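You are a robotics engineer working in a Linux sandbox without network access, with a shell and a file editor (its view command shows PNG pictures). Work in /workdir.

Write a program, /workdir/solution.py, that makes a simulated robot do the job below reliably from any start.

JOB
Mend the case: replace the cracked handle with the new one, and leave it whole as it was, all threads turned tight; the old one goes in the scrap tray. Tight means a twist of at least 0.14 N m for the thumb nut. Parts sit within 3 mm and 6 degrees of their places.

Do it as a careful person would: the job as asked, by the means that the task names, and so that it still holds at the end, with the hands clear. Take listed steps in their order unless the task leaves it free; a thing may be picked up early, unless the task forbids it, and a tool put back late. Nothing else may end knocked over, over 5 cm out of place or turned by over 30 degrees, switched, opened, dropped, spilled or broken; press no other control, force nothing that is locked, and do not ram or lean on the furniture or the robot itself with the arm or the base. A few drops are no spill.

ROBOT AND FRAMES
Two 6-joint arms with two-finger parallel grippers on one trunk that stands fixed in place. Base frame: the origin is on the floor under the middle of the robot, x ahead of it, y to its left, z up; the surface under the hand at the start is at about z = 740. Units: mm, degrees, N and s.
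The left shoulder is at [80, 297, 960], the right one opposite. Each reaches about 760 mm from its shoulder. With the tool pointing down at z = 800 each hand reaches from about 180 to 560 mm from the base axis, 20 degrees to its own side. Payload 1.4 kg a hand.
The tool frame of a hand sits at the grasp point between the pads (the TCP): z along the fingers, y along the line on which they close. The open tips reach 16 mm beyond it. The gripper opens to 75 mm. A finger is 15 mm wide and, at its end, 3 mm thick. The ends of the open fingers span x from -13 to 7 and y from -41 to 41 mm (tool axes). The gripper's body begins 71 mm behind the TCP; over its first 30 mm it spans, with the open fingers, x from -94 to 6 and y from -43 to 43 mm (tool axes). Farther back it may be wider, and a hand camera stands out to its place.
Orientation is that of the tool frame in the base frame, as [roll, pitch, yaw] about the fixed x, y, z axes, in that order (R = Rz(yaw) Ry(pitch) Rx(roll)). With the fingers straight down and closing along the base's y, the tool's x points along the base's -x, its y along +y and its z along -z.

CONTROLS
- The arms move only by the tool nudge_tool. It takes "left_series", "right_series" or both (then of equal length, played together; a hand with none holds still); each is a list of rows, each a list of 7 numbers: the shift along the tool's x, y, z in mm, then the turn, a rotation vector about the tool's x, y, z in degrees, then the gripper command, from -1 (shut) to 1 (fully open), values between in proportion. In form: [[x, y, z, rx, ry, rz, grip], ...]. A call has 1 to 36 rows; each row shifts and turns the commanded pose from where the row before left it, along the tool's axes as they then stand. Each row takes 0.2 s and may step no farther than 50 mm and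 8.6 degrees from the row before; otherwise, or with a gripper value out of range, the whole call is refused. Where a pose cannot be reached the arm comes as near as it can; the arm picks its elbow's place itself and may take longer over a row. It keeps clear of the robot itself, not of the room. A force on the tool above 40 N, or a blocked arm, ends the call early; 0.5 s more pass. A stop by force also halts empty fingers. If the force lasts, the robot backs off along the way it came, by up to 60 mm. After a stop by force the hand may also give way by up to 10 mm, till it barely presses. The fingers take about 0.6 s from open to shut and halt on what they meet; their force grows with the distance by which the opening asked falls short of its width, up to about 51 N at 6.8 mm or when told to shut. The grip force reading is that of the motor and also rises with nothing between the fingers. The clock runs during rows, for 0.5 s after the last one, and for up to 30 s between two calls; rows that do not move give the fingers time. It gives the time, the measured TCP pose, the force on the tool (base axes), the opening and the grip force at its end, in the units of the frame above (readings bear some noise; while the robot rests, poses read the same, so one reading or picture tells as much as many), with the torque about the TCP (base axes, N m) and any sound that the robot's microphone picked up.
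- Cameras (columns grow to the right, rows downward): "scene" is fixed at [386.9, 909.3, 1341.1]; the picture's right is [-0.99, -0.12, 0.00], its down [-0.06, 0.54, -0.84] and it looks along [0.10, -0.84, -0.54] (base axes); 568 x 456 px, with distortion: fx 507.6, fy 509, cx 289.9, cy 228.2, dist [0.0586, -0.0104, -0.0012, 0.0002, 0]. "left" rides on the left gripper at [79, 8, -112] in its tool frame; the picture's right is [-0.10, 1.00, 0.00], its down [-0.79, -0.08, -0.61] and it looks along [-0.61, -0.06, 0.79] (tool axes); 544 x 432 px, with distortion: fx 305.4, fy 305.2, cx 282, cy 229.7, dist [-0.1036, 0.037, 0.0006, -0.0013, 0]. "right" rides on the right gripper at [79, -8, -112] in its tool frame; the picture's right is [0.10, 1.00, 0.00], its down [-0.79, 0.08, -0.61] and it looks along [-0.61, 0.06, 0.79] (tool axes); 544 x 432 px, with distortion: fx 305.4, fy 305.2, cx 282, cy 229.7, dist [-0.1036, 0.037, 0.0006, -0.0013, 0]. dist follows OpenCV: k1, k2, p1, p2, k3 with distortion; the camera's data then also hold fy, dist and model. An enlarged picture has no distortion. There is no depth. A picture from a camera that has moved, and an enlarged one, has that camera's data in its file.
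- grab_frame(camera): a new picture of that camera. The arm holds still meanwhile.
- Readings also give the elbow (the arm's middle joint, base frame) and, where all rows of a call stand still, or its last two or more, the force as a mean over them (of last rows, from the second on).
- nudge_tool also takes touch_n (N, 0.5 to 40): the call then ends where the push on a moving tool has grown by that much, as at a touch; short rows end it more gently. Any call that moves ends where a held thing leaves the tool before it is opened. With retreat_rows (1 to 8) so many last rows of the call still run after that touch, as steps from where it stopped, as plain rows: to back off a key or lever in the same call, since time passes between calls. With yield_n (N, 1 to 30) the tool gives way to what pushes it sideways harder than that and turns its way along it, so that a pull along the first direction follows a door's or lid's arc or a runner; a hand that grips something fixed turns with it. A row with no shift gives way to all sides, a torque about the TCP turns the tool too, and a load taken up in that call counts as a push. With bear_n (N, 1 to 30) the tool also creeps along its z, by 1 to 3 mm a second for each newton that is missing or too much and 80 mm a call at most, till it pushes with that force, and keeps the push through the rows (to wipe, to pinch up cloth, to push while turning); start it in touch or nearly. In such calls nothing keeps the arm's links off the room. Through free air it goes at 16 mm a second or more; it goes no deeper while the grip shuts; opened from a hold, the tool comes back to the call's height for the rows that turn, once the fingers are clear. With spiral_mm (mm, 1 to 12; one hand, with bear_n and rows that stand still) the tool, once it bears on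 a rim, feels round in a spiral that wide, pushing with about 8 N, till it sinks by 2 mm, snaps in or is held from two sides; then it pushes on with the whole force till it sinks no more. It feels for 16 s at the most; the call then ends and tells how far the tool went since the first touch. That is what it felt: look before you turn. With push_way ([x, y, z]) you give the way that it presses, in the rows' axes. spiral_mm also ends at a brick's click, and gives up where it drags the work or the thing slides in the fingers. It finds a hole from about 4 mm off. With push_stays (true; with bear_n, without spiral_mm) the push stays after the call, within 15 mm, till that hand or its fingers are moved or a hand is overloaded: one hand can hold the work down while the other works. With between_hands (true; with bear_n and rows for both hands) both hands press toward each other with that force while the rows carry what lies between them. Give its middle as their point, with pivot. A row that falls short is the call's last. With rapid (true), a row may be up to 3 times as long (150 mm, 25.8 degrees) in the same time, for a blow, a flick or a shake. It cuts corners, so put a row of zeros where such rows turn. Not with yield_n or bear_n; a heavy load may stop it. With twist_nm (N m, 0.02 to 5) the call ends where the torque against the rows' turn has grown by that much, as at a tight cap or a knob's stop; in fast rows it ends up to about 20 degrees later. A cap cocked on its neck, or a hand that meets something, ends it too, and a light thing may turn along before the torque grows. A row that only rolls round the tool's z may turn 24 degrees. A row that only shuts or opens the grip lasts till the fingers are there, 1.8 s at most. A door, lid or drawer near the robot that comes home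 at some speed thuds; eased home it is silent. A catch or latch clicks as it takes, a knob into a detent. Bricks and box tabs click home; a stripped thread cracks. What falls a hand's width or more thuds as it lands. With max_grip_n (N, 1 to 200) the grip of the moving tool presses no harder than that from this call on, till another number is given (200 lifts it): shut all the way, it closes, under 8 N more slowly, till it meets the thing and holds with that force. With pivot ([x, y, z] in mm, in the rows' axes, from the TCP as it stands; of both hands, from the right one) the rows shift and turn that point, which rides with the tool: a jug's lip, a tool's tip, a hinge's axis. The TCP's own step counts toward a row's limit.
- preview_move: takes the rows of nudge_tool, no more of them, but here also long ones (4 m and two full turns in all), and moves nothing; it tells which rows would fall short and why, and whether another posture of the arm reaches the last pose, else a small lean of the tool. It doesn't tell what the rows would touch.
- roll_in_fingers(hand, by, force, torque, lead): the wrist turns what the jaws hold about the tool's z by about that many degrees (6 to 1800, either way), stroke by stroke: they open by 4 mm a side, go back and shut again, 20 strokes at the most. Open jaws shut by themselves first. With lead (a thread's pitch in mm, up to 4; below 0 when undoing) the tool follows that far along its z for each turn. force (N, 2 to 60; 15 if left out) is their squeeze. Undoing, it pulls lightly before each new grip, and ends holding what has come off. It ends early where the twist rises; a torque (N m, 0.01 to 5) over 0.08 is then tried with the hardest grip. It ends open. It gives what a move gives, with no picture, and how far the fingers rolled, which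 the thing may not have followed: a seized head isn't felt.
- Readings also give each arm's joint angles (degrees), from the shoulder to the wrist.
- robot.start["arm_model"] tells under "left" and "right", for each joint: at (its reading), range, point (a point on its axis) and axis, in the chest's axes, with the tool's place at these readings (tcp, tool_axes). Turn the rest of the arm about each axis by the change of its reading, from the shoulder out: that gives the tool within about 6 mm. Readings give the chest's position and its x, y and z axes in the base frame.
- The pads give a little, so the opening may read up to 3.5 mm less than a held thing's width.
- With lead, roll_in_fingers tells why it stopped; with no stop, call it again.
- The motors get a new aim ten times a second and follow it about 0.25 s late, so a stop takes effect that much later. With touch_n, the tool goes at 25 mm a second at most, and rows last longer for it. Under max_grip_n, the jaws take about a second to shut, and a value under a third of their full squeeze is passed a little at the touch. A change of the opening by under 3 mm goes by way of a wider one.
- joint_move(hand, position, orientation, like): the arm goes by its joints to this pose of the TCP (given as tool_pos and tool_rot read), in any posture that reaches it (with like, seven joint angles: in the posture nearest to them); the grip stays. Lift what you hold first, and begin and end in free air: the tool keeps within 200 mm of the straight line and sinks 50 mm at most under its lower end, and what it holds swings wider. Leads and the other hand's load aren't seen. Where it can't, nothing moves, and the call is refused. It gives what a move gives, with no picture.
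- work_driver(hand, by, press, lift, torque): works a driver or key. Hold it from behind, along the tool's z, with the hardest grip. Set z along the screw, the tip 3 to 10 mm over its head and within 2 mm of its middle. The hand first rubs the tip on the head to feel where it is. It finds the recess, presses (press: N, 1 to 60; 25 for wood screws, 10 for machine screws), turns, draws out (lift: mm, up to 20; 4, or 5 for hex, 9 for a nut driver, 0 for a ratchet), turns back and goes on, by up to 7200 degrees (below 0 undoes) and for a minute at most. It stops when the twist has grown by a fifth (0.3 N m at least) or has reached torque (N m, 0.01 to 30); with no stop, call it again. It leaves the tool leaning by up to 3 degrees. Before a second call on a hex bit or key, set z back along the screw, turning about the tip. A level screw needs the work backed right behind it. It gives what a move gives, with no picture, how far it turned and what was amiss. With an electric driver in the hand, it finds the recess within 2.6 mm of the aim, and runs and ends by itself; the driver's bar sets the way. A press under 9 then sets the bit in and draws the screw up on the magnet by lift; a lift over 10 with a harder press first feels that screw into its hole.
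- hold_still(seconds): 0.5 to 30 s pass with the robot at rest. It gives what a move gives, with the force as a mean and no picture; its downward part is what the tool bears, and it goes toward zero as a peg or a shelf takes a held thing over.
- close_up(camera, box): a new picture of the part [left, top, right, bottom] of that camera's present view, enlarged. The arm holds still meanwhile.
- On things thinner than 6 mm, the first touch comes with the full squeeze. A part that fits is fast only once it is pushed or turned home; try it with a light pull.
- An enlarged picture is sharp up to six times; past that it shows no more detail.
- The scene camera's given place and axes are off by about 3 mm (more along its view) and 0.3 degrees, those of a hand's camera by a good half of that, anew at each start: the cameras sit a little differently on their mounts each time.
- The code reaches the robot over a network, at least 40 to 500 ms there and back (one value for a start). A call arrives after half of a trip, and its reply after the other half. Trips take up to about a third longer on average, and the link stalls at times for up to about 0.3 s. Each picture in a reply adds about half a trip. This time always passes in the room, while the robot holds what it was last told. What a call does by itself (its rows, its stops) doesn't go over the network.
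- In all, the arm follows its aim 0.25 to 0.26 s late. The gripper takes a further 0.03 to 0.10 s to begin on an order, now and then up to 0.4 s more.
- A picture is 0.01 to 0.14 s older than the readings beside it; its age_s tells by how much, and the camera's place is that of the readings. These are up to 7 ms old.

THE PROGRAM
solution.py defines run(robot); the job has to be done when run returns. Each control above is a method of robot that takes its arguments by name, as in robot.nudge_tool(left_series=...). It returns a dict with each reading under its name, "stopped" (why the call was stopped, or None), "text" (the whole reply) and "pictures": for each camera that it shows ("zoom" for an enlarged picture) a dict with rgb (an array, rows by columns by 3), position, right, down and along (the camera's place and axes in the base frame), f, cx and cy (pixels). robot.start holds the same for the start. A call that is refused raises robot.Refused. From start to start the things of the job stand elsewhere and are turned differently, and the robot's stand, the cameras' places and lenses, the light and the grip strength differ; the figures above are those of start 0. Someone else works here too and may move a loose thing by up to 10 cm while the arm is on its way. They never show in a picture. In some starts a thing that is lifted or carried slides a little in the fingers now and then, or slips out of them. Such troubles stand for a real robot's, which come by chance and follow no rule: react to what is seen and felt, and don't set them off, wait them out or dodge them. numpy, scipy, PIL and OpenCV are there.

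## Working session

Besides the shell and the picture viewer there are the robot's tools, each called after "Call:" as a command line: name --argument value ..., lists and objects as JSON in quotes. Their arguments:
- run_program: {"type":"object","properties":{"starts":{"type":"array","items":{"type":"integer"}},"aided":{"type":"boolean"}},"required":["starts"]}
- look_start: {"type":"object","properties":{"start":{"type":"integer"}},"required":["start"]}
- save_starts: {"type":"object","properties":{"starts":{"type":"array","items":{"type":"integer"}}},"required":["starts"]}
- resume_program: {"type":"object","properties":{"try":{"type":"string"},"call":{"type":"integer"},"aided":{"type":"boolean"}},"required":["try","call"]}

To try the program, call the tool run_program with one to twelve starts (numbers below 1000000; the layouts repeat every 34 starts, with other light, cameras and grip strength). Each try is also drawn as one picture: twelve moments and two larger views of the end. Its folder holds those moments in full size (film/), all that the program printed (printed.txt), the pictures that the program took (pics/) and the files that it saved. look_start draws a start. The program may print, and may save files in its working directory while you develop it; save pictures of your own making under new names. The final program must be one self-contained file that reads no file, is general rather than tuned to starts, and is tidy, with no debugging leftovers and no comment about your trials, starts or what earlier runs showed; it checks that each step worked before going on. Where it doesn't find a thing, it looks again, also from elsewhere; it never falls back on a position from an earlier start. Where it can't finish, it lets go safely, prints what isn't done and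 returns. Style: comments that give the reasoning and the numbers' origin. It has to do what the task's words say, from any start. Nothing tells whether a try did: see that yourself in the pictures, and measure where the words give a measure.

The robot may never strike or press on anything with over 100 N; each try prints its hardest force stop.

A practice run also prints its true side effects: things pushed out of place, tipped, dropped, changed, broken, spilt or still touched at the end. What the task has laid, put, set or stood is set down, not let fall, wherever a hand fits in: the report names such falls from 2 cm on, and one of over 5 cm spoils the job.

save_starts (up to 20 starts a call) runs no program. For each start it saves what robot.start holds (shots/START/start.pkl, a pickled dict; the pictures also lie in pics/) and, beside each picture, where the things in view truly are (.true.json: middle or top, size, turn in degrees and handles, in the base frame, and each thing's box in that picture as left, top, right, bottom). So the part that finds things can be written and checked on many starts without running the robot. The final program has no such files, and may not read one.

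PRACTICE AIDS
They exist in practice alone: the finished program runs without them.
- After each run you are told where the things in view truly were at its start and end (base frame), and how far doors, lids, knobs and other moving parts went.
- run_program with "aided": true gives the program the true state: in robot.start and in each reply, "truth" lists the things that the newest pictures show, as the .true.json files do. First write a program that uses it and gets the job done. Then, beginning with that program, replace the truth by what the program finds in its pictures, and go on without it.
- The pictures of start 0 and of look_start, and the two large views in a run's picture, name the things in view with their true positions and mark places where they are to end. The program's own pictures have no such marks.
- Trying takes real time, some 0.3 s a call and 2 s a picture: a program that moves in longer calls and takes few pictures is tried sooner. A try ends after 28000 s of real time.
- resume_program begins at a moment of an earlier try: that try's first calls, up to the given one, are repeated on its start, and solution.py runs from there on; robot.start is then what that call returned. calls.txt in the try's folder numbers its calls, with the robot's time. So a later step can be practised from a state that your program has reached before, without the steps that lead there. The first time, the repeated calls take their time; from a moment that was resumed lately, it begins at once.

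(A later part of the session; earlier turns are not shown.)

View /workdir/v/a.png

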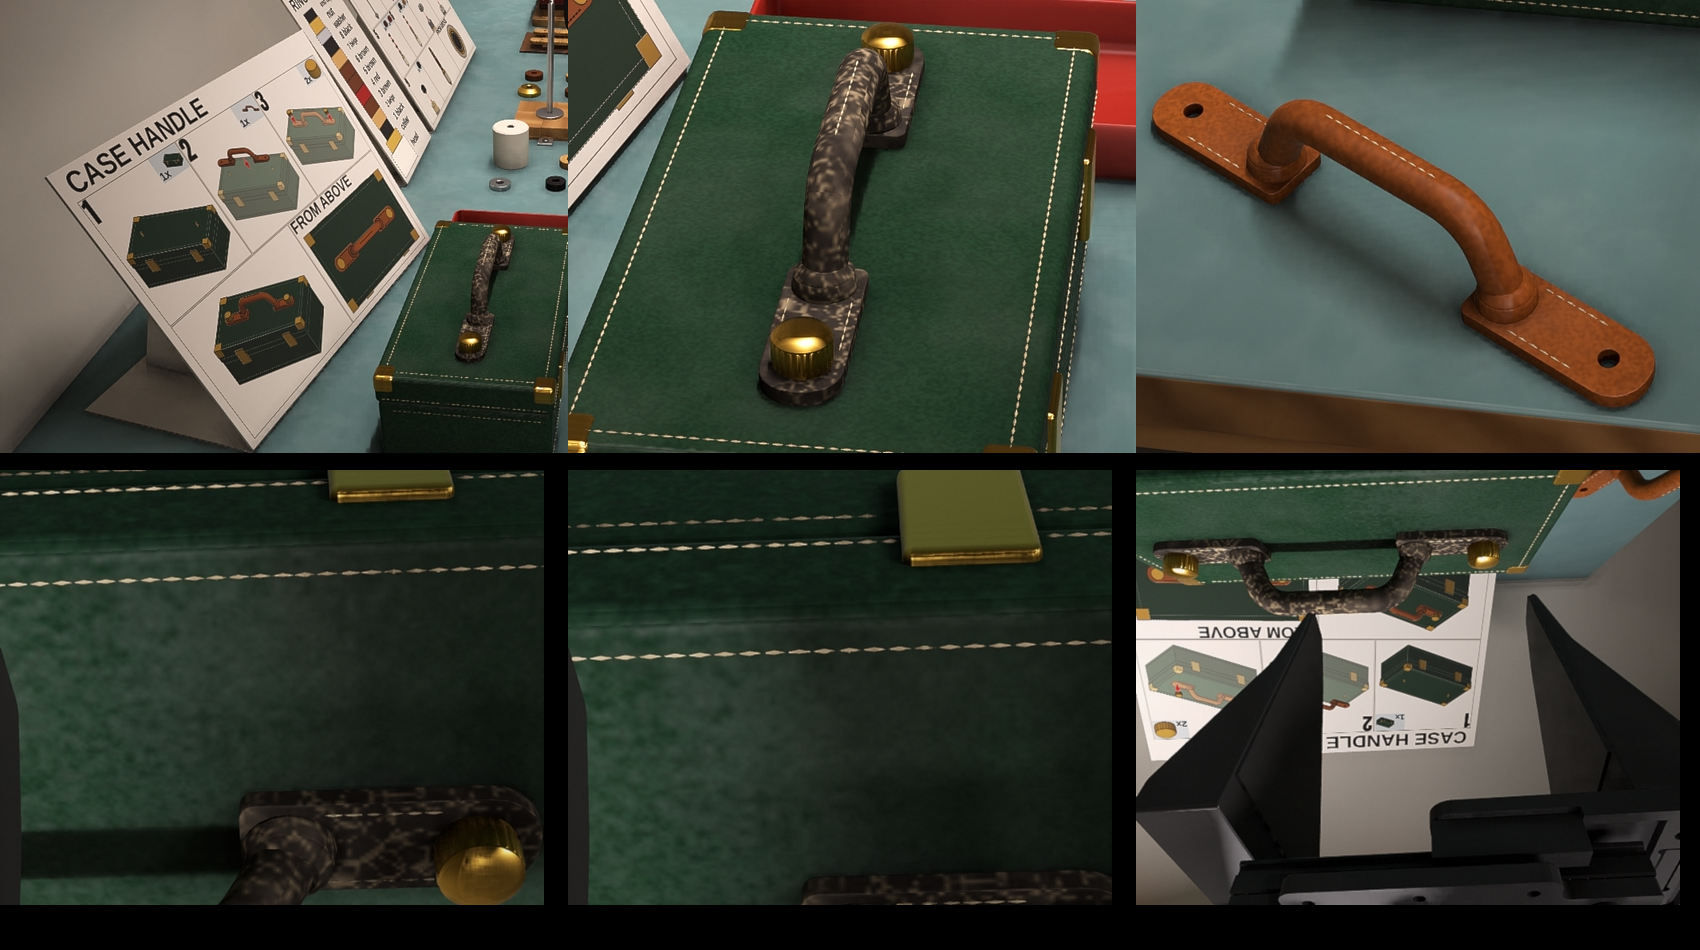

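```bash
cd /workdir; cat > lib0.py <<'E'
import numpy as np, pickle, cv2
from scipy.spatial.transform import Rotation as Ro
LOG=[]
D=np.diag([-1.,1,-1])
Rz=lambda a:Ro.from_euler('z',a,degrees=True).as_matrix()
Ry=lambda a:Ro.from_euler('y',a,degrees=True).as_matrix()
Rx=lambda a:Ro.from_euler('x',a,degrees=True).as_matrix()
def pose(r,h):
    return np.array(r[h+'_tool_pos'],float), Ro.from_euler('xyz',r[h+'_tool_rot'],degrees=True).as_matrix()
STD=('clock','left_','right_','chest','left joints','right joints')
class B:
    def __init__(s,robot):
        s.robot=robot; s.last=dict(robot.start); s.g={'left':1,'right':1}; LOG.append(('start',{},robot.start))
    def call(s,name,**k):
        try: r=getattr(s.robot,name)(**k)
        except s.robot.Refused as e:
            print(name,'REFUSED',e); return None
        if name!='preview_move': s.last.update(r)
        LOG.append((name,k,dict(s.last)))
        extra=[l for l in r['text'].split('\n') if not l.startswith(STD)]
        if name not in('grab_frame','close_up'):
            h=k.get('hand') or ('left' if 'left_series' in k else 'right' if 'right_series' in k else s.h); s.h=h
            L=s.last
            print(len(LOG)-1,name,{a:b for a,b in k.items() if 'series' not in a},'t',L['clock'],L[h+'_tool_pos'],L[h+'_tool_rot'],'F',L[h+'_ft_force'],L[h+'_moment'],'gap',L[h+'_finger_gap'],L[h+'_finger_force'],L[h+'_joint angles'],r['stopped'],extra)
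        return r
    def go(s,h,p,R,g=None,step=25,**k):
        if g is not None: s.g[h]=g
        p0,R0=pose(s.last,h); p=np.array(p,float)
        rv=Ro.from_matrix(R0.T@R).as_rotvec()
        n=int(max(np.linalg.norm(p-p0)/step,np.degrees(np.linalg.norm(rv))/7))+1
        rows=[]
        for i in range(n):
            Ri=R0@Ro.from_rotvec(rv*i/n).as_matrix()
            rows.append(list(Ri.T@(p-p0)/n)+list(np.degrees(rv/n))+[s.g[h]])
        return s.call('nudge_tool',**{h+'_series':rows},**k)
    def pic(s,h,full=True):
        s.call('grab_frame',camera=h)
        if full: s.call('close_up',camera=h,box=[0,0,544,432])
    def save(s): pickle.dump(LOG,open('log.pkl','wb'))
E
cat > exp.py <<'E'
def run(robot):
    b=B(robot)
    b.go('right',[260,-330,1000],D)
    for h,sg in (('left',1),('right',-1)):
        for p,R in [([400,60*sg,1000],Ry(-10)@D),([415,100*sg,950],D),([415,100*sg,900],D),([415,100*sg,930],Rz(-45*sg)@D),([415,100*sg,930],Rz(-90*sg)@D),([415,0,960],Rz(-90*sg)@D),([415,100*sg,930],Rz(0)@D),([415,100*sg,930],Rz(45*sg)@D),([415,100*sg,930],Rz(75*sg)@D),([330,0,930],Ry(-20)@D),([330,100*sg,900],Ry(10)@D),([380,280*sg,900],D)]:
            b.go(h,p,R); b.call('hold_still',seconds=1); b.pic(h)
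        print(b.call('preview_move',**{h+'_series':[[0,0,-10,0,0,0,1],[-300,0,0,0,0,0,1]]})['text'])
        b.go(h,[260,330*sg,1000],D,g=-1); b.pic(h)
        b.go(h,[260,330*sg,1000],D,g=-0.4); b.pic(h)
    b.save()
E
cat lib0.py exp.py > solution.py
```

```text
(no output)
```

Call:
run_program --starts '[2]' --aided true

```text
start 2: the program ran to its end; ended at 109 s after 111 calls; force stops 0; side effects: none; picture: runs/004_start2/film.png
truly, at the start (base frame, mm): handle middle [432.0, 291.0, 765.0], turned 4.0 degrees; thumb nut middle [415.0, 100.0, 853.0], turned -90.0 degrees; thumb nut middle [415.0, -100.0, 853.0], turned -90.0 degrees; cracked handle middle [415.0, 0.0, 865.0], turned -90.0 degrees; scrap tray top [365.0, -245.0, 744.0], turned -90.0 degrees; scrap tray middle [365.0, -245.0, 755.0], turned -90.0 degrees; case middle [413.0, 0.0, 796.0], turned -90.0 degrees; leather ring middle [305.0, -440.0, 746.0], turned -90.0 degrees; leather ring middle [385.0, -440.0, 746.0], turned -90.0 degrees; steel washer middle [465.0, -432.0, 744.0], turned -90.0 degrees; leaflet middle [676.0, -93.0, 873.0], turned -104.0 degrees; rubber end cap middle [290.0, -525.0, 759.0], turned -90.0 degrees; leather ring middle [370.0, -515.0, 746.0], turned -90.0 degrees; plug stand middle [290.0, -525.0, 748.0], turned -90.0 degrees
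truly, at the end (base frame, mm): handle middle [432.0, 291.0, 765.0], turned 4.0 degrees; thumb nut middle [415.0, 100.0, 853.0], turned -90.0 degrees; thumb nut middle [415.0, -100.0, 853.0], turned -90.0 degrees; cracked handle middle [415.0, 0.0, 865.0], turned -90.0 degrees; scrap tray top [365.0, -245.0, 744.0], turned -90.0 degrees; leather ring middle [305.0, -440.0, 746.0], turned -90.0 degrees; scrap tray middle [365.0, -245.0, 755.0], turned -90.0 degrees; leather ring middle [385.0, -440.0, 746.0], turned -90.0 degrees; rubber end cap middle [290.0, -525.0, 759.0], turned -90.0 degrees; plug stand middle [290.0, -525.0, 748.0], turned -90.0 degrees; leather ring middle [370.0, -515.0, 746.0], turned -90.0 degrees; steel washer middle [465.0, -432.0, 744.0], turned -90.0 degrees; maul head middle [460.0, -515.0, 770.0], turned -90.0 degrees; maul core middle [415.0, -660.0, 850.0], turned -90.0 degrees; case middle [413.0, 0.0, 796.0], turned -90.0 degrees
[23.7, 34.5, 0.0, 70.9, 74.2, 90.1, 68.7] None []
86 hold_still {'seconds': 1} t 87.5 [416.1, -99.1, 929.3] [179.9, 0.2, 135.1] F [3.1, 0.5, 0.3] [0.04, 0.01, 0.02] gap 75.1 0.1 [23.7, 34.6, 0.0, 70.9, 74.3, 90.1, 68.6] None []
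89 nudge_tool {} t 89.5 [414.7, -100.6, 931.6] [179.9, -0.3, 104.9] F [5.7, 3.0, 1.5] [-0.02, 0.09, 0.03] gap 75.1 0.1 [23.1, 28.6, 0.0, 79.8, 71.5, 89.8, 98.2] None []
90 hold_still {'seconds': 1} t 91.1 [414.5, -100.6, 931.2] [179.9, -0.2, 105.0] F [1.6, 0.8, 0.2] [0.02, 0.01, 0.02] gap 75.1 0.1 [23.1, 28.6, 0.0, 79.8, 71.5, 89.8, 98.1] None []
93 nudge_tool {} t 94.6 [329.9, 1.1, 929.4] [-179.9, 20.0, 179.5] F [3.6, 5.6, 1.6] [-0.06, 0.04, -0.06] gap 75.1 0.0 [49.8, 24.0, 0.0, 86.2, 56.9, 105.3, 48.6] None []
94 hold_still {'seconds': 1} t 96.2 [330.0, 0.9, 929.1] [-179.8, 19.9, 179.5] F [1.6, 0.8, 0.6] [-0.02, 0.03, 0.02] gap 75.1 0.0 [49.8, 24.1, 0.0, 86.2, 56.9, 105.3, 48.6] None []
97 nudge_tool {} t 98.3 [332.6, -100.9, 902.2] [179.8, -9.2, -179.8] F [1.4, 2.1, 0.0] [-0.02, 0.03, -0.07] gap 75.1 0.0 [30.1, 31.8, 0.0, 83.8, 72.3, 85.2, 29.6] None []
98 hold_still {'seconds': 1} t 99.9 [332.4, -100.8, 902.1] [179.8, -9.2, -179.8] F [-0.9, -1.1, -0.6] [0.01, -0.02, -0.03] gap 75.1 0.0 [30.1, 31.8, 0.0, 83.8, 72.3, 85.3, 29.6] None []
101 nudge_tool {} t 102.6 [380.0, -278.2, 898.3] [179.7, -0.7, -179.9] F [2.3, 0.4, 1.0] [0.04, 0.06, -0.02] gap 75.1 0.0 [3.3, 23.1, 0.0, 95.5, 62.0, 89.6, 3.2] None []
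102 hold_still {'seconds': 1} t 104.2 [379.8, -278.2, 898.2] [179.7, -0.8, -179.9] F [1.6, 1.3, -0.2] [0.02, 0.04, -0.05] gap 75.1 0.0 [3.3, 23.2, 0.0, 95.5, 62.1, 89.6, 3.2] None []
105 preview_move {} t 104.2 [379.8, -278.2, 898.2] [179.7, -0.8, -179.9] F [1.6, 1.3, -0.2] [0.02, 0.04, -0.05] gap 75.1 0.0 [3.3, 23.2, 0.0, 95.5, 62.1, 89.6, 3.2] None ['right hand would fall short: row 2 (row 2: joint 4 at its end (1 is at the shoulder); short by 172.0 mm and 0.0 degrees; no clear posture reaches the last pose from here)']
right hand would fall short: row 2 (row 2: joint 4 at its end (1 is at the shoulder); short by 172.0 mm and 0.0 degrees; no clear posture reaches the last pose from here)
106 nudge_tool {} t 106.8 [259.7, -330.7, 999.3] [-179.8, 0.5, -179.9] F [1.8, 1.1, -2.3] [0.0, -0.11, -0.04] gap 0.0 25.8 [-7.0, -6.0, 0.0, 105.9, 79.7, 90.2, -7.1] None []
109 nudge_tool {} t 108.7 [258.3, -330.8, 999.5] [180.0, 0.1, -180.0] F [-0.6, 1.0, -1.7] [0.0, -0.04, -0.01] gap 22.1 0.1 [-7.3, -6.0, 0.0, 105.9, 80.1, 90.0, -7.2] None []
```

```bash
cd /workdir; cat > sheet.py <<'E'
import pickle,sys,numpy as np,cv2
def pics(run):
    L=pickle.load(open(f'{run}/log.pkl','rb')); out=[]
    for i,(n,k,r) in enumerate(L):
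        if n in('grab_frame','close_up'):
            out.append((i,n,k['camera'],list(r['pictures'].values())[0],r))
    return out
def sheet(ims,path,cols=4,w=480,labels=None):
    T=[]
    for j,im in enumerate(ims):
        t=cv2.resize(np.ascontiguousarray(im),(w,int(w*0.8)),interpolation=cv2.INTER_AREA)
        if labels: cv2.putText(t,str(labels[j]),(5,22),0,0.7,(255,255,0),2)
        T.append(t)
    while len(T)%cols: T.append(T[0]*0)
    cv2.imwrite(path,np.vstack([np.hstack(T[i:i+cols]) for i in range(0,len(T),cols)])[:,:,::-1])
E
python3 -c "
from sheet import *
P=pics('runs/004_start2')
a=[p for p in P if p[2]=='left' and p[1]=='grab_frame']
sheet([p[3]['rgb'] for p in a],'v/a.png',labels=[p[0] for p in a])
print({k:v for k,v in P[0][3].items() if k!='rgb'});print({k:v for k,v in P[1][3].items() if k!='rgb'},P[1][3]['rgb'].shape)
cv2.imwrite('v/b.png',cv2.resize(np.hstack([P[4][3]['rgb'],P[5][3]['rgb'][:432]]),None,fx=1.6,fy=1.6,interpolation=cv2.INTER_CUBIC)[:,:,::-1])
"; head -30 runs/004_start2/printed.txt | cut -c1-260
```

```text
{'position': array([ 304.4,   69.2, 1095.3]), 'right': array([0.0983, 0.9951, 0.0131]), 'down': array([ 0.669 , -0.0758,  0.7394]), 'along': array([ 0.7367, -0.0639, -0.6732]), 'f': 305.4, 'cx': 282.0, 'cy': 229.7, 'fy': 305.2, 'dist': array([-0.1036,  0.037 ,  0.0006, -0.0013,  0.    ]), 'model': 'radial', 'age_s': 0.05}
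{'position': array([ 304.4,   69.2, 1095.3]), 'right': array([0.0983, 0.9951, 0.0131]), 'down': array([ 0.669 , -0.0758,  0.7394]), 'along': array([ 0.7368, -0.0639, -0.6732]), 'f': 283.4, 'cx': 280.3, 'cy': 231.7, 'age_s': 0.028} (435, 544, 3)
1 nudge_tool {} t 2.2 [261.1, -330.0, 1000.8] [-179.6, 0.1, 179.9] F [1.6, -0.2, 0.5] [-0.03, -0.01, -0.03] gap 75.1 0.0 [-6.7, -5.5, 0.0, 105.1, 80.3, 90.4, -6.6] None []
2 nudge_tool {} t 4.2 [401.4, 62.4, 999.1] [-179.9, 9.9, 180.0] F [-7.4, 5.1, -4.6] [-0.05, -0.03, 0.01] gap 74.7 0.1 [33.7, 35.9, 0.0, 51.8, 84.0, 95.4, 33.3] None []
3 hold_still {'seconds': 1} t 5.8 [400.9, 61.5, 999.5] [-179.9, 10.0, 179.9] F [-0.8, 2.0, -0.4] [-0.02, -0.01, -0.02] gap 74.7 0.1 [33.8, 35.9, 0.0, 51.8, 83.9, 95.4, 33.3] None []
6 nudge_tool {} t 7.4 [413.1, 98.7, 952.8] [179.8, 0.7, -179.5] F [-1.2, -0.9, 0.4] [0.01, -0.01, 0.01] gap 74.7 0.0 [27.1, 40.9, 0.0, 55.1, 83.4, 90.5, 27.5] None []
7 hold_still {'seconds': 1} t 9.1 [413.0, 98.8, 952.9] [179.8, 0.8, -179.5] F [-1.0, 0.5, 0.5] [-0.02, 0.0, 0.04] gap 74.7 0.0 [27.1, 40.9, 0.0, 55.1, 83.4, 90.5, 27.6] None []
10 nudge_tool {} t 10.7 [415.3, 98.5, 902.1] [-180.0, -0.5, 179.5] F [-6.7, 3.9, -1.5] [0.03, -0.03, 0.01] gap 74.7 0.1 [26.7, 42.2, 0.0, 64.6, 73.6, 89.7, 26.3] None []
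11 hold_still {'seconds': 1} t 12.4 [416.2, 99.3, 901.9] [-179.9, -0.4, 179.7] F [-1.1, -0.1, 0.7] [0.05, 0.01, 0.02] gap 74.7 0.2 [26.6, 42.2, 0.0, 64.7, 73.4, 89.7, 26.2] None []
14 nudge_tool {} t 14.8 [415.1, 102.2, 923.6] [-179.6, -0.7, 135.3] F [-7.5, 3.7, -2.3] [-0.01, -0.1, 0.06] gap 74.7 0.1 [30.6, 43.1, 0.0, 58.4, 79.3, 89.8, -14.2] None []
15 hold_still {'seconds': 1} t 16.5 [414.9, 100.8, 924.2] [-179.7, -0.6, 135.0] F [-0.7, 0.6, -1.1] [0.01, -0.03, -0.02] gap 74.7 0.0 [30.8, 43.0, 0.0, 58.2, 79.4, 89.9, -14.3] None []
18 nudge_tool {} t 18.9 [414.5, 100.0, 929.7] [-180.0, 0.1, 90.1] F [5.8, -3.7, 1.5] [0.02, 0.05, 0.04] gap 74.7 0.0 [34.5, 36.7, 0.0, 67.4, 75.8, 89.9, -55.4] None []
19 hold_still {'seconds': 1} t 20.6 [414.1, 99.8, 929.4] [-180.0, 0.0, 90.0] F [2.2, -1.5, 0.4] [0.06, 0.01, 0.03] gap 74.7 0.0 [34.6, 36.8, 0.0, 67.4, 75.9, 90.0, -55.4] None []
22 nudge_tool {} t 22.2 [414.9, 43.9, 949.8] [179.7, 0.4, 89.8] F [-4.2, 3.4, -1.0] [-0.02, 0.0, -0.03] gap 74.7 0.1 [40.2, 48.0, 0.0, 43.4, 88.1, 89.9, -50.0] None ['left hand out of reach, approached as far as the arm can: row 3 (row 3: joint 4 at its end (1
23 hold_still {'seconds': 1} t 23.9 [415.1, 43.7, 949.9] [179.6, 0.5, 89.7] F [-2.5, 1.8, 0.4] [0.0, -0.03, 0.0] gap 74.7 0.0 [40.2, 48.0, 0.0, 43.4, 88.0, 89.9, -50.1] None []
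26 nudge_tool {} t 27.5 [412.7, 100.6, 925.6] [179.7, -0.5, -180.0] F [-5.0, 1.6, -2.3] [0.01, -0.07, -0.08] gap 74.7 0.0 [26.7, 41.3, 0.0, 60.8, 78.5, 90.1, 26.8] None []
27 hold_still {'seconds': 1} t 29.2 [412.8, 100.7, 925.7] [179.6, -0.4, 180.0] F [0.0, -0.7, -0.3] [0.0, -0.02, 0.01] gap 74.7 0.1 [26.8, 41.3, 0.0, 60.8, 78.5, 90.2, 26.7] None []
30 nudge_tool {} t 31.6 [415.3, 99.2, 930.8] [-179.8, 0.1, -135.3] F [2.2, -1.1, 0.3] [0.01, 0.06, -0.02] gap 74.7 0.1 [23.7, 34.4, 0.0, 70.9, 74.5, 90.1, 68.5] None []
31 hold_still {'seconds': 1} t 33.3 [415.1, 99.1, 930.7] [-179.8, 0.1, -135.3] F [0.8, -2.0, 0.5] [0.01, 0.0, -0.02] gap 74.7 0.0 [23.8, 34.4, 0.0, 70.9, 74.5, 90.0, 68.4] None []
34 nudge_tool {} t 35.3 [415.8, 99.5, 930.6] [179.9, 0.0, -104.9] F [2.1, -0.8, 0.0] [0.0, -0.02, -0.03] gap 74.7 0.0 [23.3, 29.2, 0.0, 79.1, 71.9, 90.0, 98.4] None []
35 hold_still {'seconds': 1} t 37.0 [414.2, 100.2, 930.2] [-179.9, 0.0, -104.7] F [0.3, -0.8, -0.2] [-0.01, 0.02, -0.02] gap 74.7 0.0 [23.3, 28.6, 0.0, 80.1, 71.3, 90.0, 98.5] None []
38 nudge_tool {} t 40.4 [331.6, -0.1, 929.8] [-179.8, 19.6, -179.4] F [2.4, -1.7, -0.1] [-0.01, 0.03, 0.04] gap 74.7 0.1 [49.3, 24.0, 0.0, 86.1, 56.8, 104.7, 48.1] None []
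39 hold_still {'seconds': 1} t 42.0 [331.4, -0.1, 929.7] [-179.8, 19.5, -179.4] F [1.1, -1.9, 0.0] [-0.02, 0.01, 0.01] gap 74.7 0.0 [49.3, 24.0, 0.0, 86.1, 56.8, 104.7, 48.2] None []
42 nudge_tool {} t 44.1 [331.8, 100.8, 902.9] [-180.0, -8.8, -179.9] F [-4.9, 1.6, -1.0] [0.01, -0.06, 0.01] gap 74.7 0.0 [30.3, 31.4, 0.0, 84.2, 72.1, 85.5, 30.0] None []
43 hold_still {'seconds': 1} t 45.7 [331.9, 100.6, 903.2] [-180.0, -8.8, 180.0] F [-2.0, 0.7, -0.5] [-0.01, -0.02, 0.02] gap 74.7 0.1 [30.3, 31.4, 0.0, 84.0, 72.2, 85.5, 30.0] None []
46 nudge_tool {} t 48.4 [380.7, 278.0, 898.3] [-180.0, -1.0, 180.0] F [2.1, 0.1, 0.4] [-0.04, 0.04, 0.04] gap 74.7 0.0 [3.4, 23.6, 0.0, 95.0, 62.4, 89.9, 3.5] None []
47 hold_still {'seconds': 1} t 50.1 [380.5, 278.4, 898.1] [-180.0, -1.0, -179.9] F [1.8, 0.4, 0.4] [0.02, 0.04, 0.04] gap 74.7 0.0 [3.4, 23.6, 0.0, 95.0, 62.5, 89.9, 3.4] None []
50 preview_move {} t 50.1 [380.5, 278.4, 898.1] [-180.0, -1.0, -179.9] F [1.8, 0.4, 0.4] [0.02, 0.04, 0.04] gap 74.7 0.0 [3.4, 23.6, 0.0, 95.0, 62.5, 89.9, 3.4] None ['left hand would fall short: row 2 (row 2: joint 4 at its end (1 is at the shoulder); short b
left hand would fall short: row 2 (row 2: joint 4 at its end (1 is at the shoulder); short by 174.0 mm and 0.0 degrees; no clear posture reaches the last pose from here)
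51 nudge_tool {} t 52.7 [258.6, 331.9, 998.8] [179.9, -0.2, 179.8] F [-1.5, 0.0, -2.5] [0.01, -0.06, 0.02] gap 0.3 41.3 [-7.3, -5.7, 0.0, 105.8, 80.1, 90.2, -7.5] None []
54 nudge_tool {} t 54.4 [260.1, 330.9, 1000.3] [179.9, 0.3, 179.8] F [0.3, -0.3, -0.1] [0.0, -0.04, 0.01] gap 21.9 0.1 [-7.2, -5.8, 0.0, 105.5, 80.0, 90.0, -7.4] None []
57 nudge_tool {} t 58.1 [400.7, -58.9, 1000.5] [179.5, 10.1, 180.0] F [-7.1, -4.9, -4.1] [0.09, -0.02, 0.04] gap 75.1 0.1 [34.0, 36.0, 0.0, 51.2, 84.1, 95.2, 33.6] None []
```

View /workdir/v/a.png

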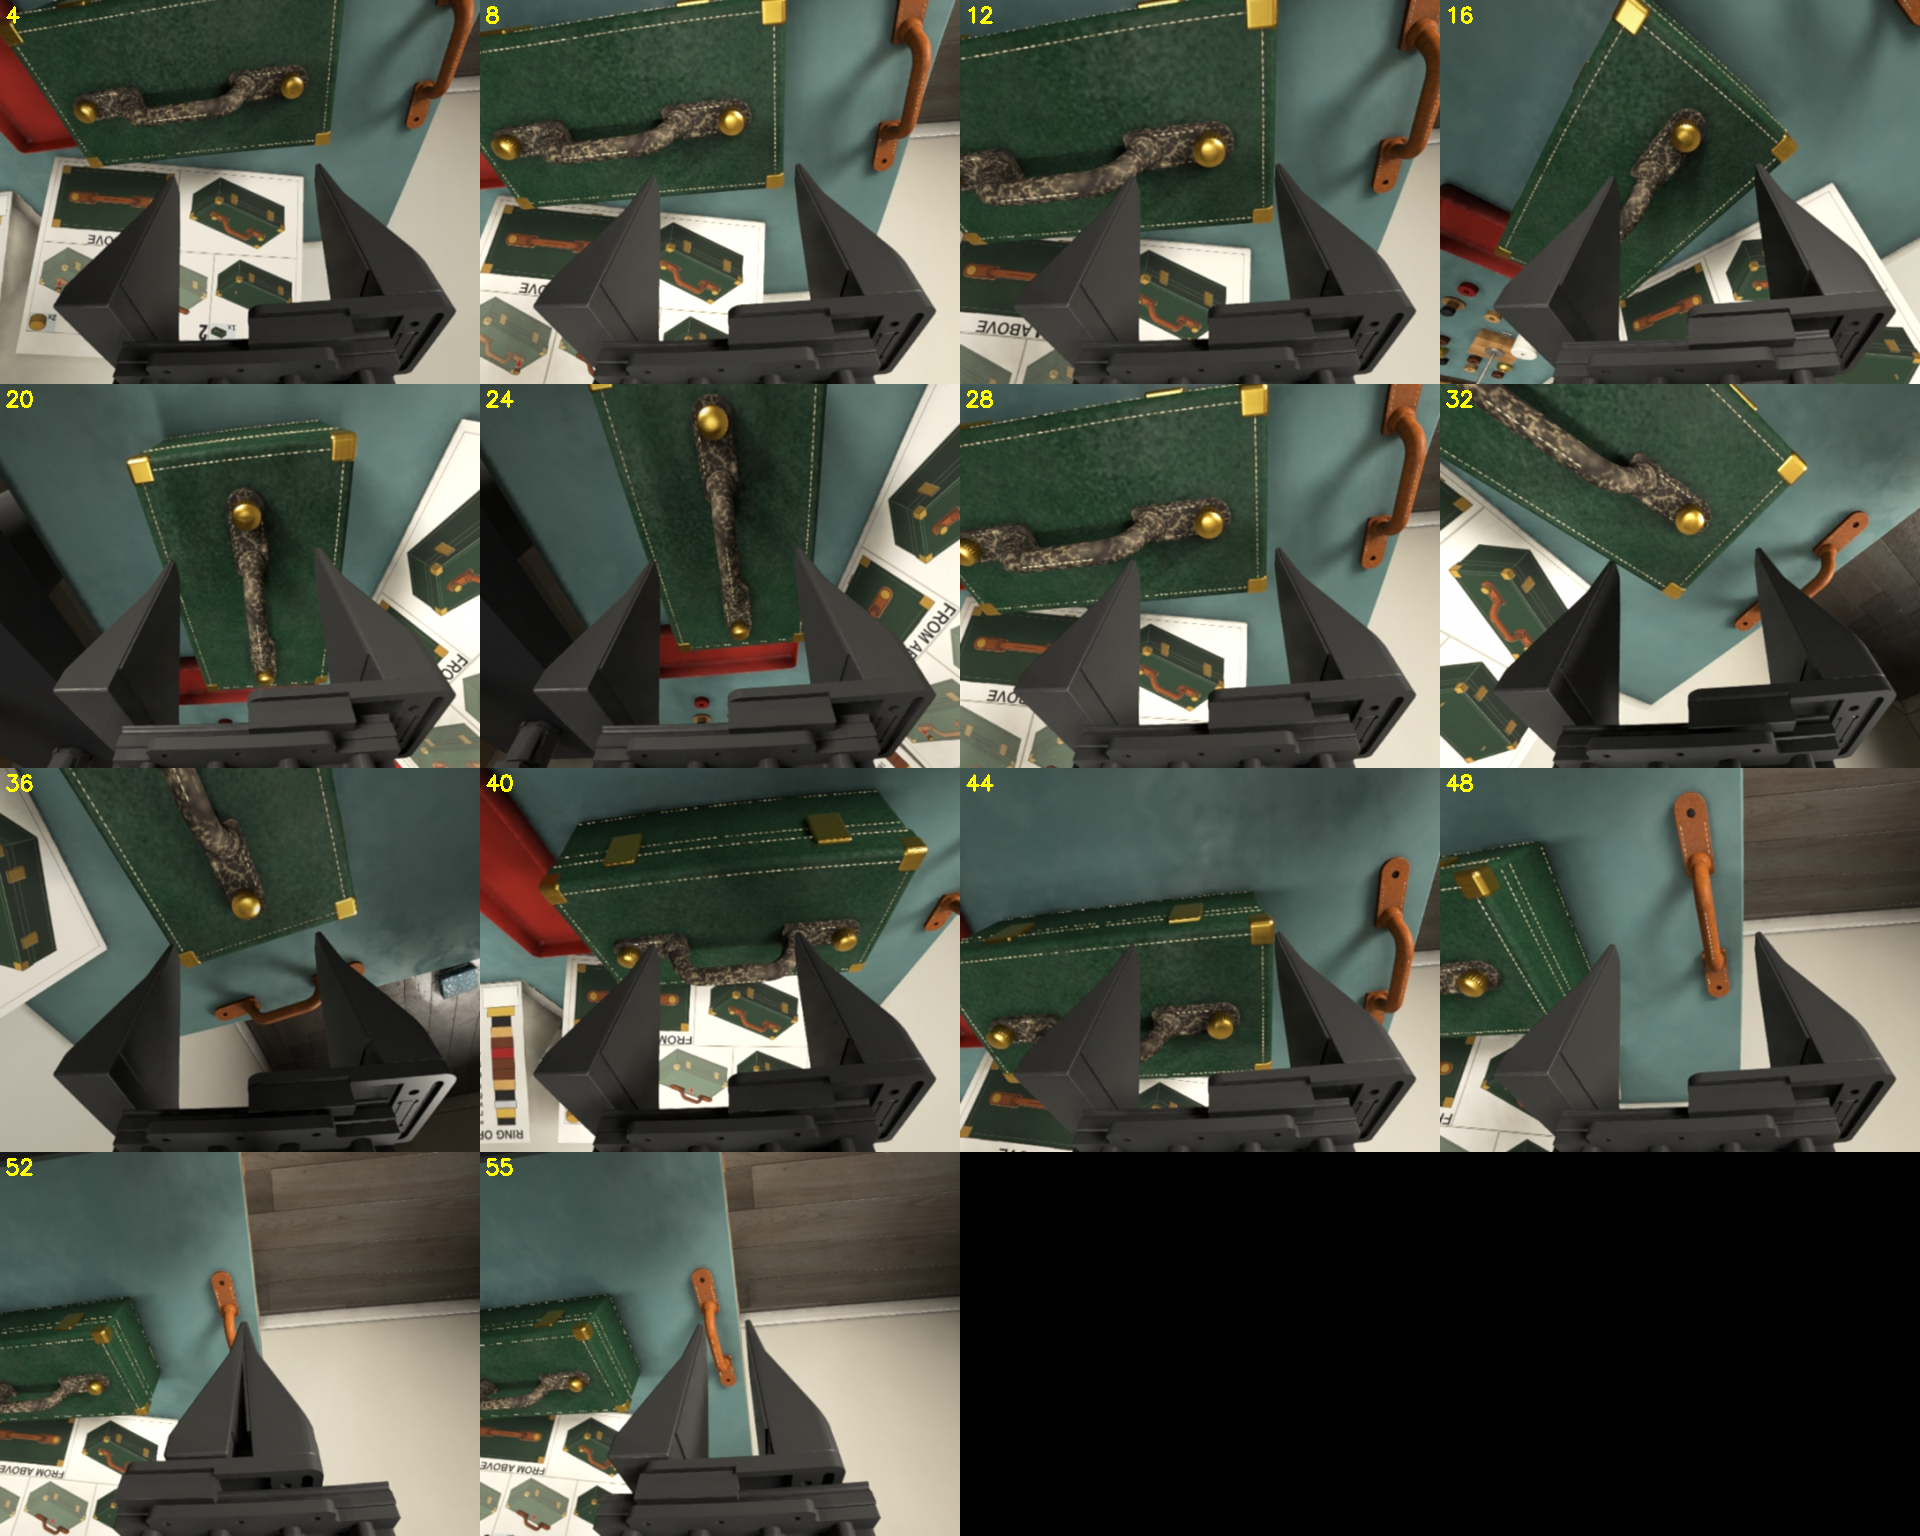

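View /workdir/v/b.png

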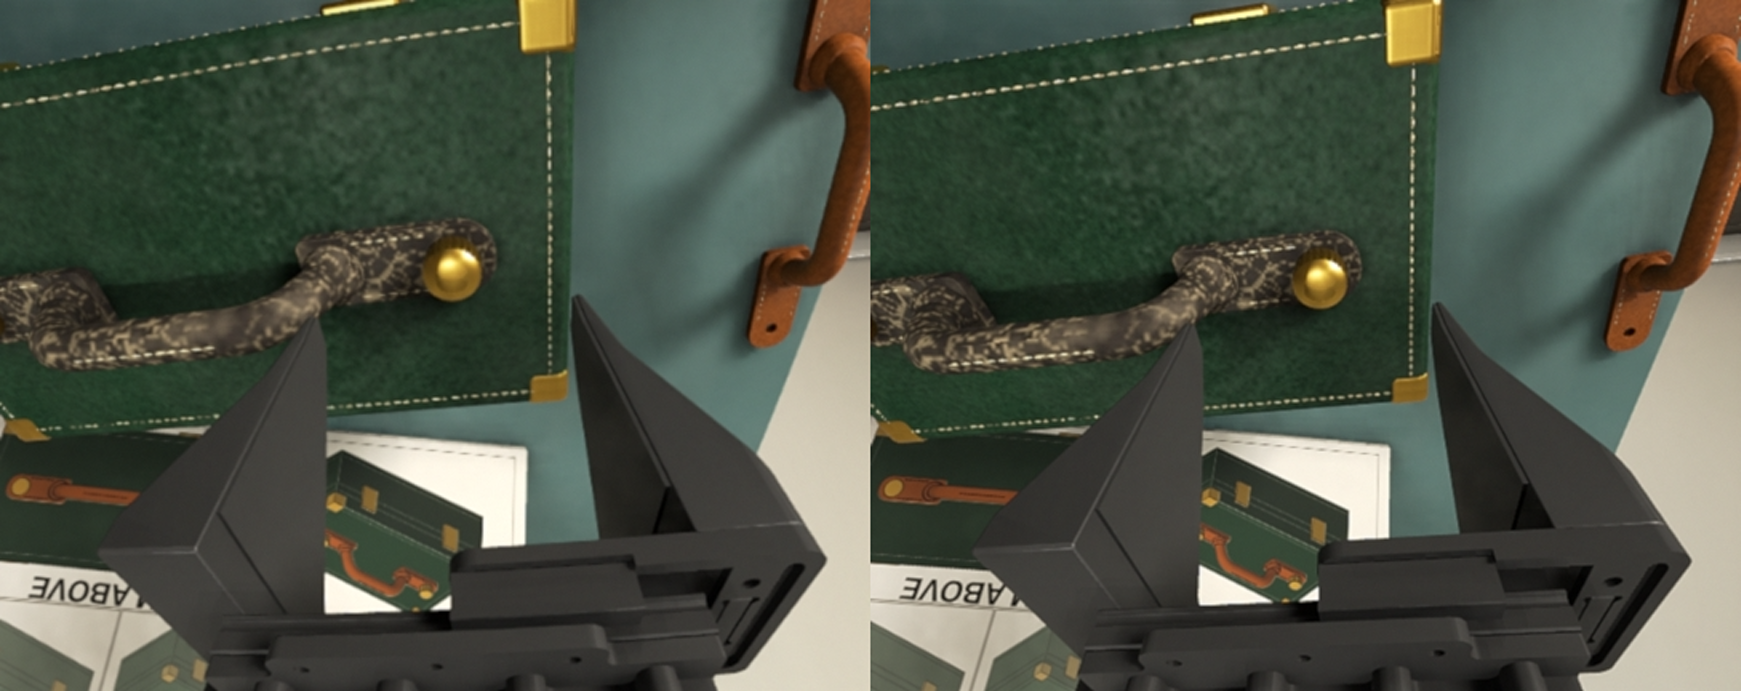

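```bash
cd /workdir; cat > a1.py <<'E'
from sheet import *
from scipy.optimize import least_squares
from scipy.spatial.transform import Rotation as Ro
P=[p for p in pics('runs/004_start2') if p[1]=='close_up']
def stitch(rgb):
    f=rgb.astype(np.float32)
    k=cv2.getStructuringElement(cv2.MORPH_ELLIPSE,(7,7))
    bg=cv2.morphologyEx(f,cv2.MORPH_OPEN,k)
    bg=cv2.blur(bg,(3,3))
    top=(f-bg)
    green=(bg[...,1]>1.25*bg[...,0])&(bg[...,1]>1.15*bg[...,2])
    w=np.minimum(top[...,0],top[...,2]*1.5)
    return w*green,green
ims=[]
for i,n,h,p,r in P[:12]:
    w,g=stitch(p['rgb'])
    im=p['rgb'].copy(); im[w>25]=(255,0,255)
    R=np.array([p['right'],p['down'],p['along']]); 
    X=np.array([[415+a*67,b*132,840] for a,b in ((1,1),(1,-1),(-1,-1),(-1,1),(1,1))],float)
    c=(X-p['position'])@R.T; u=c[:,:2]/c[:,2:]*p['f']+[p['cx'],p['cy']]
    cv2.polylines(im,[u.astype(np.int32)],False,(0,255,255),1)
    ims.append(im)
sheet(ims,'v/a.png')
E
python3 a1.py
```

```text
(no output)
```

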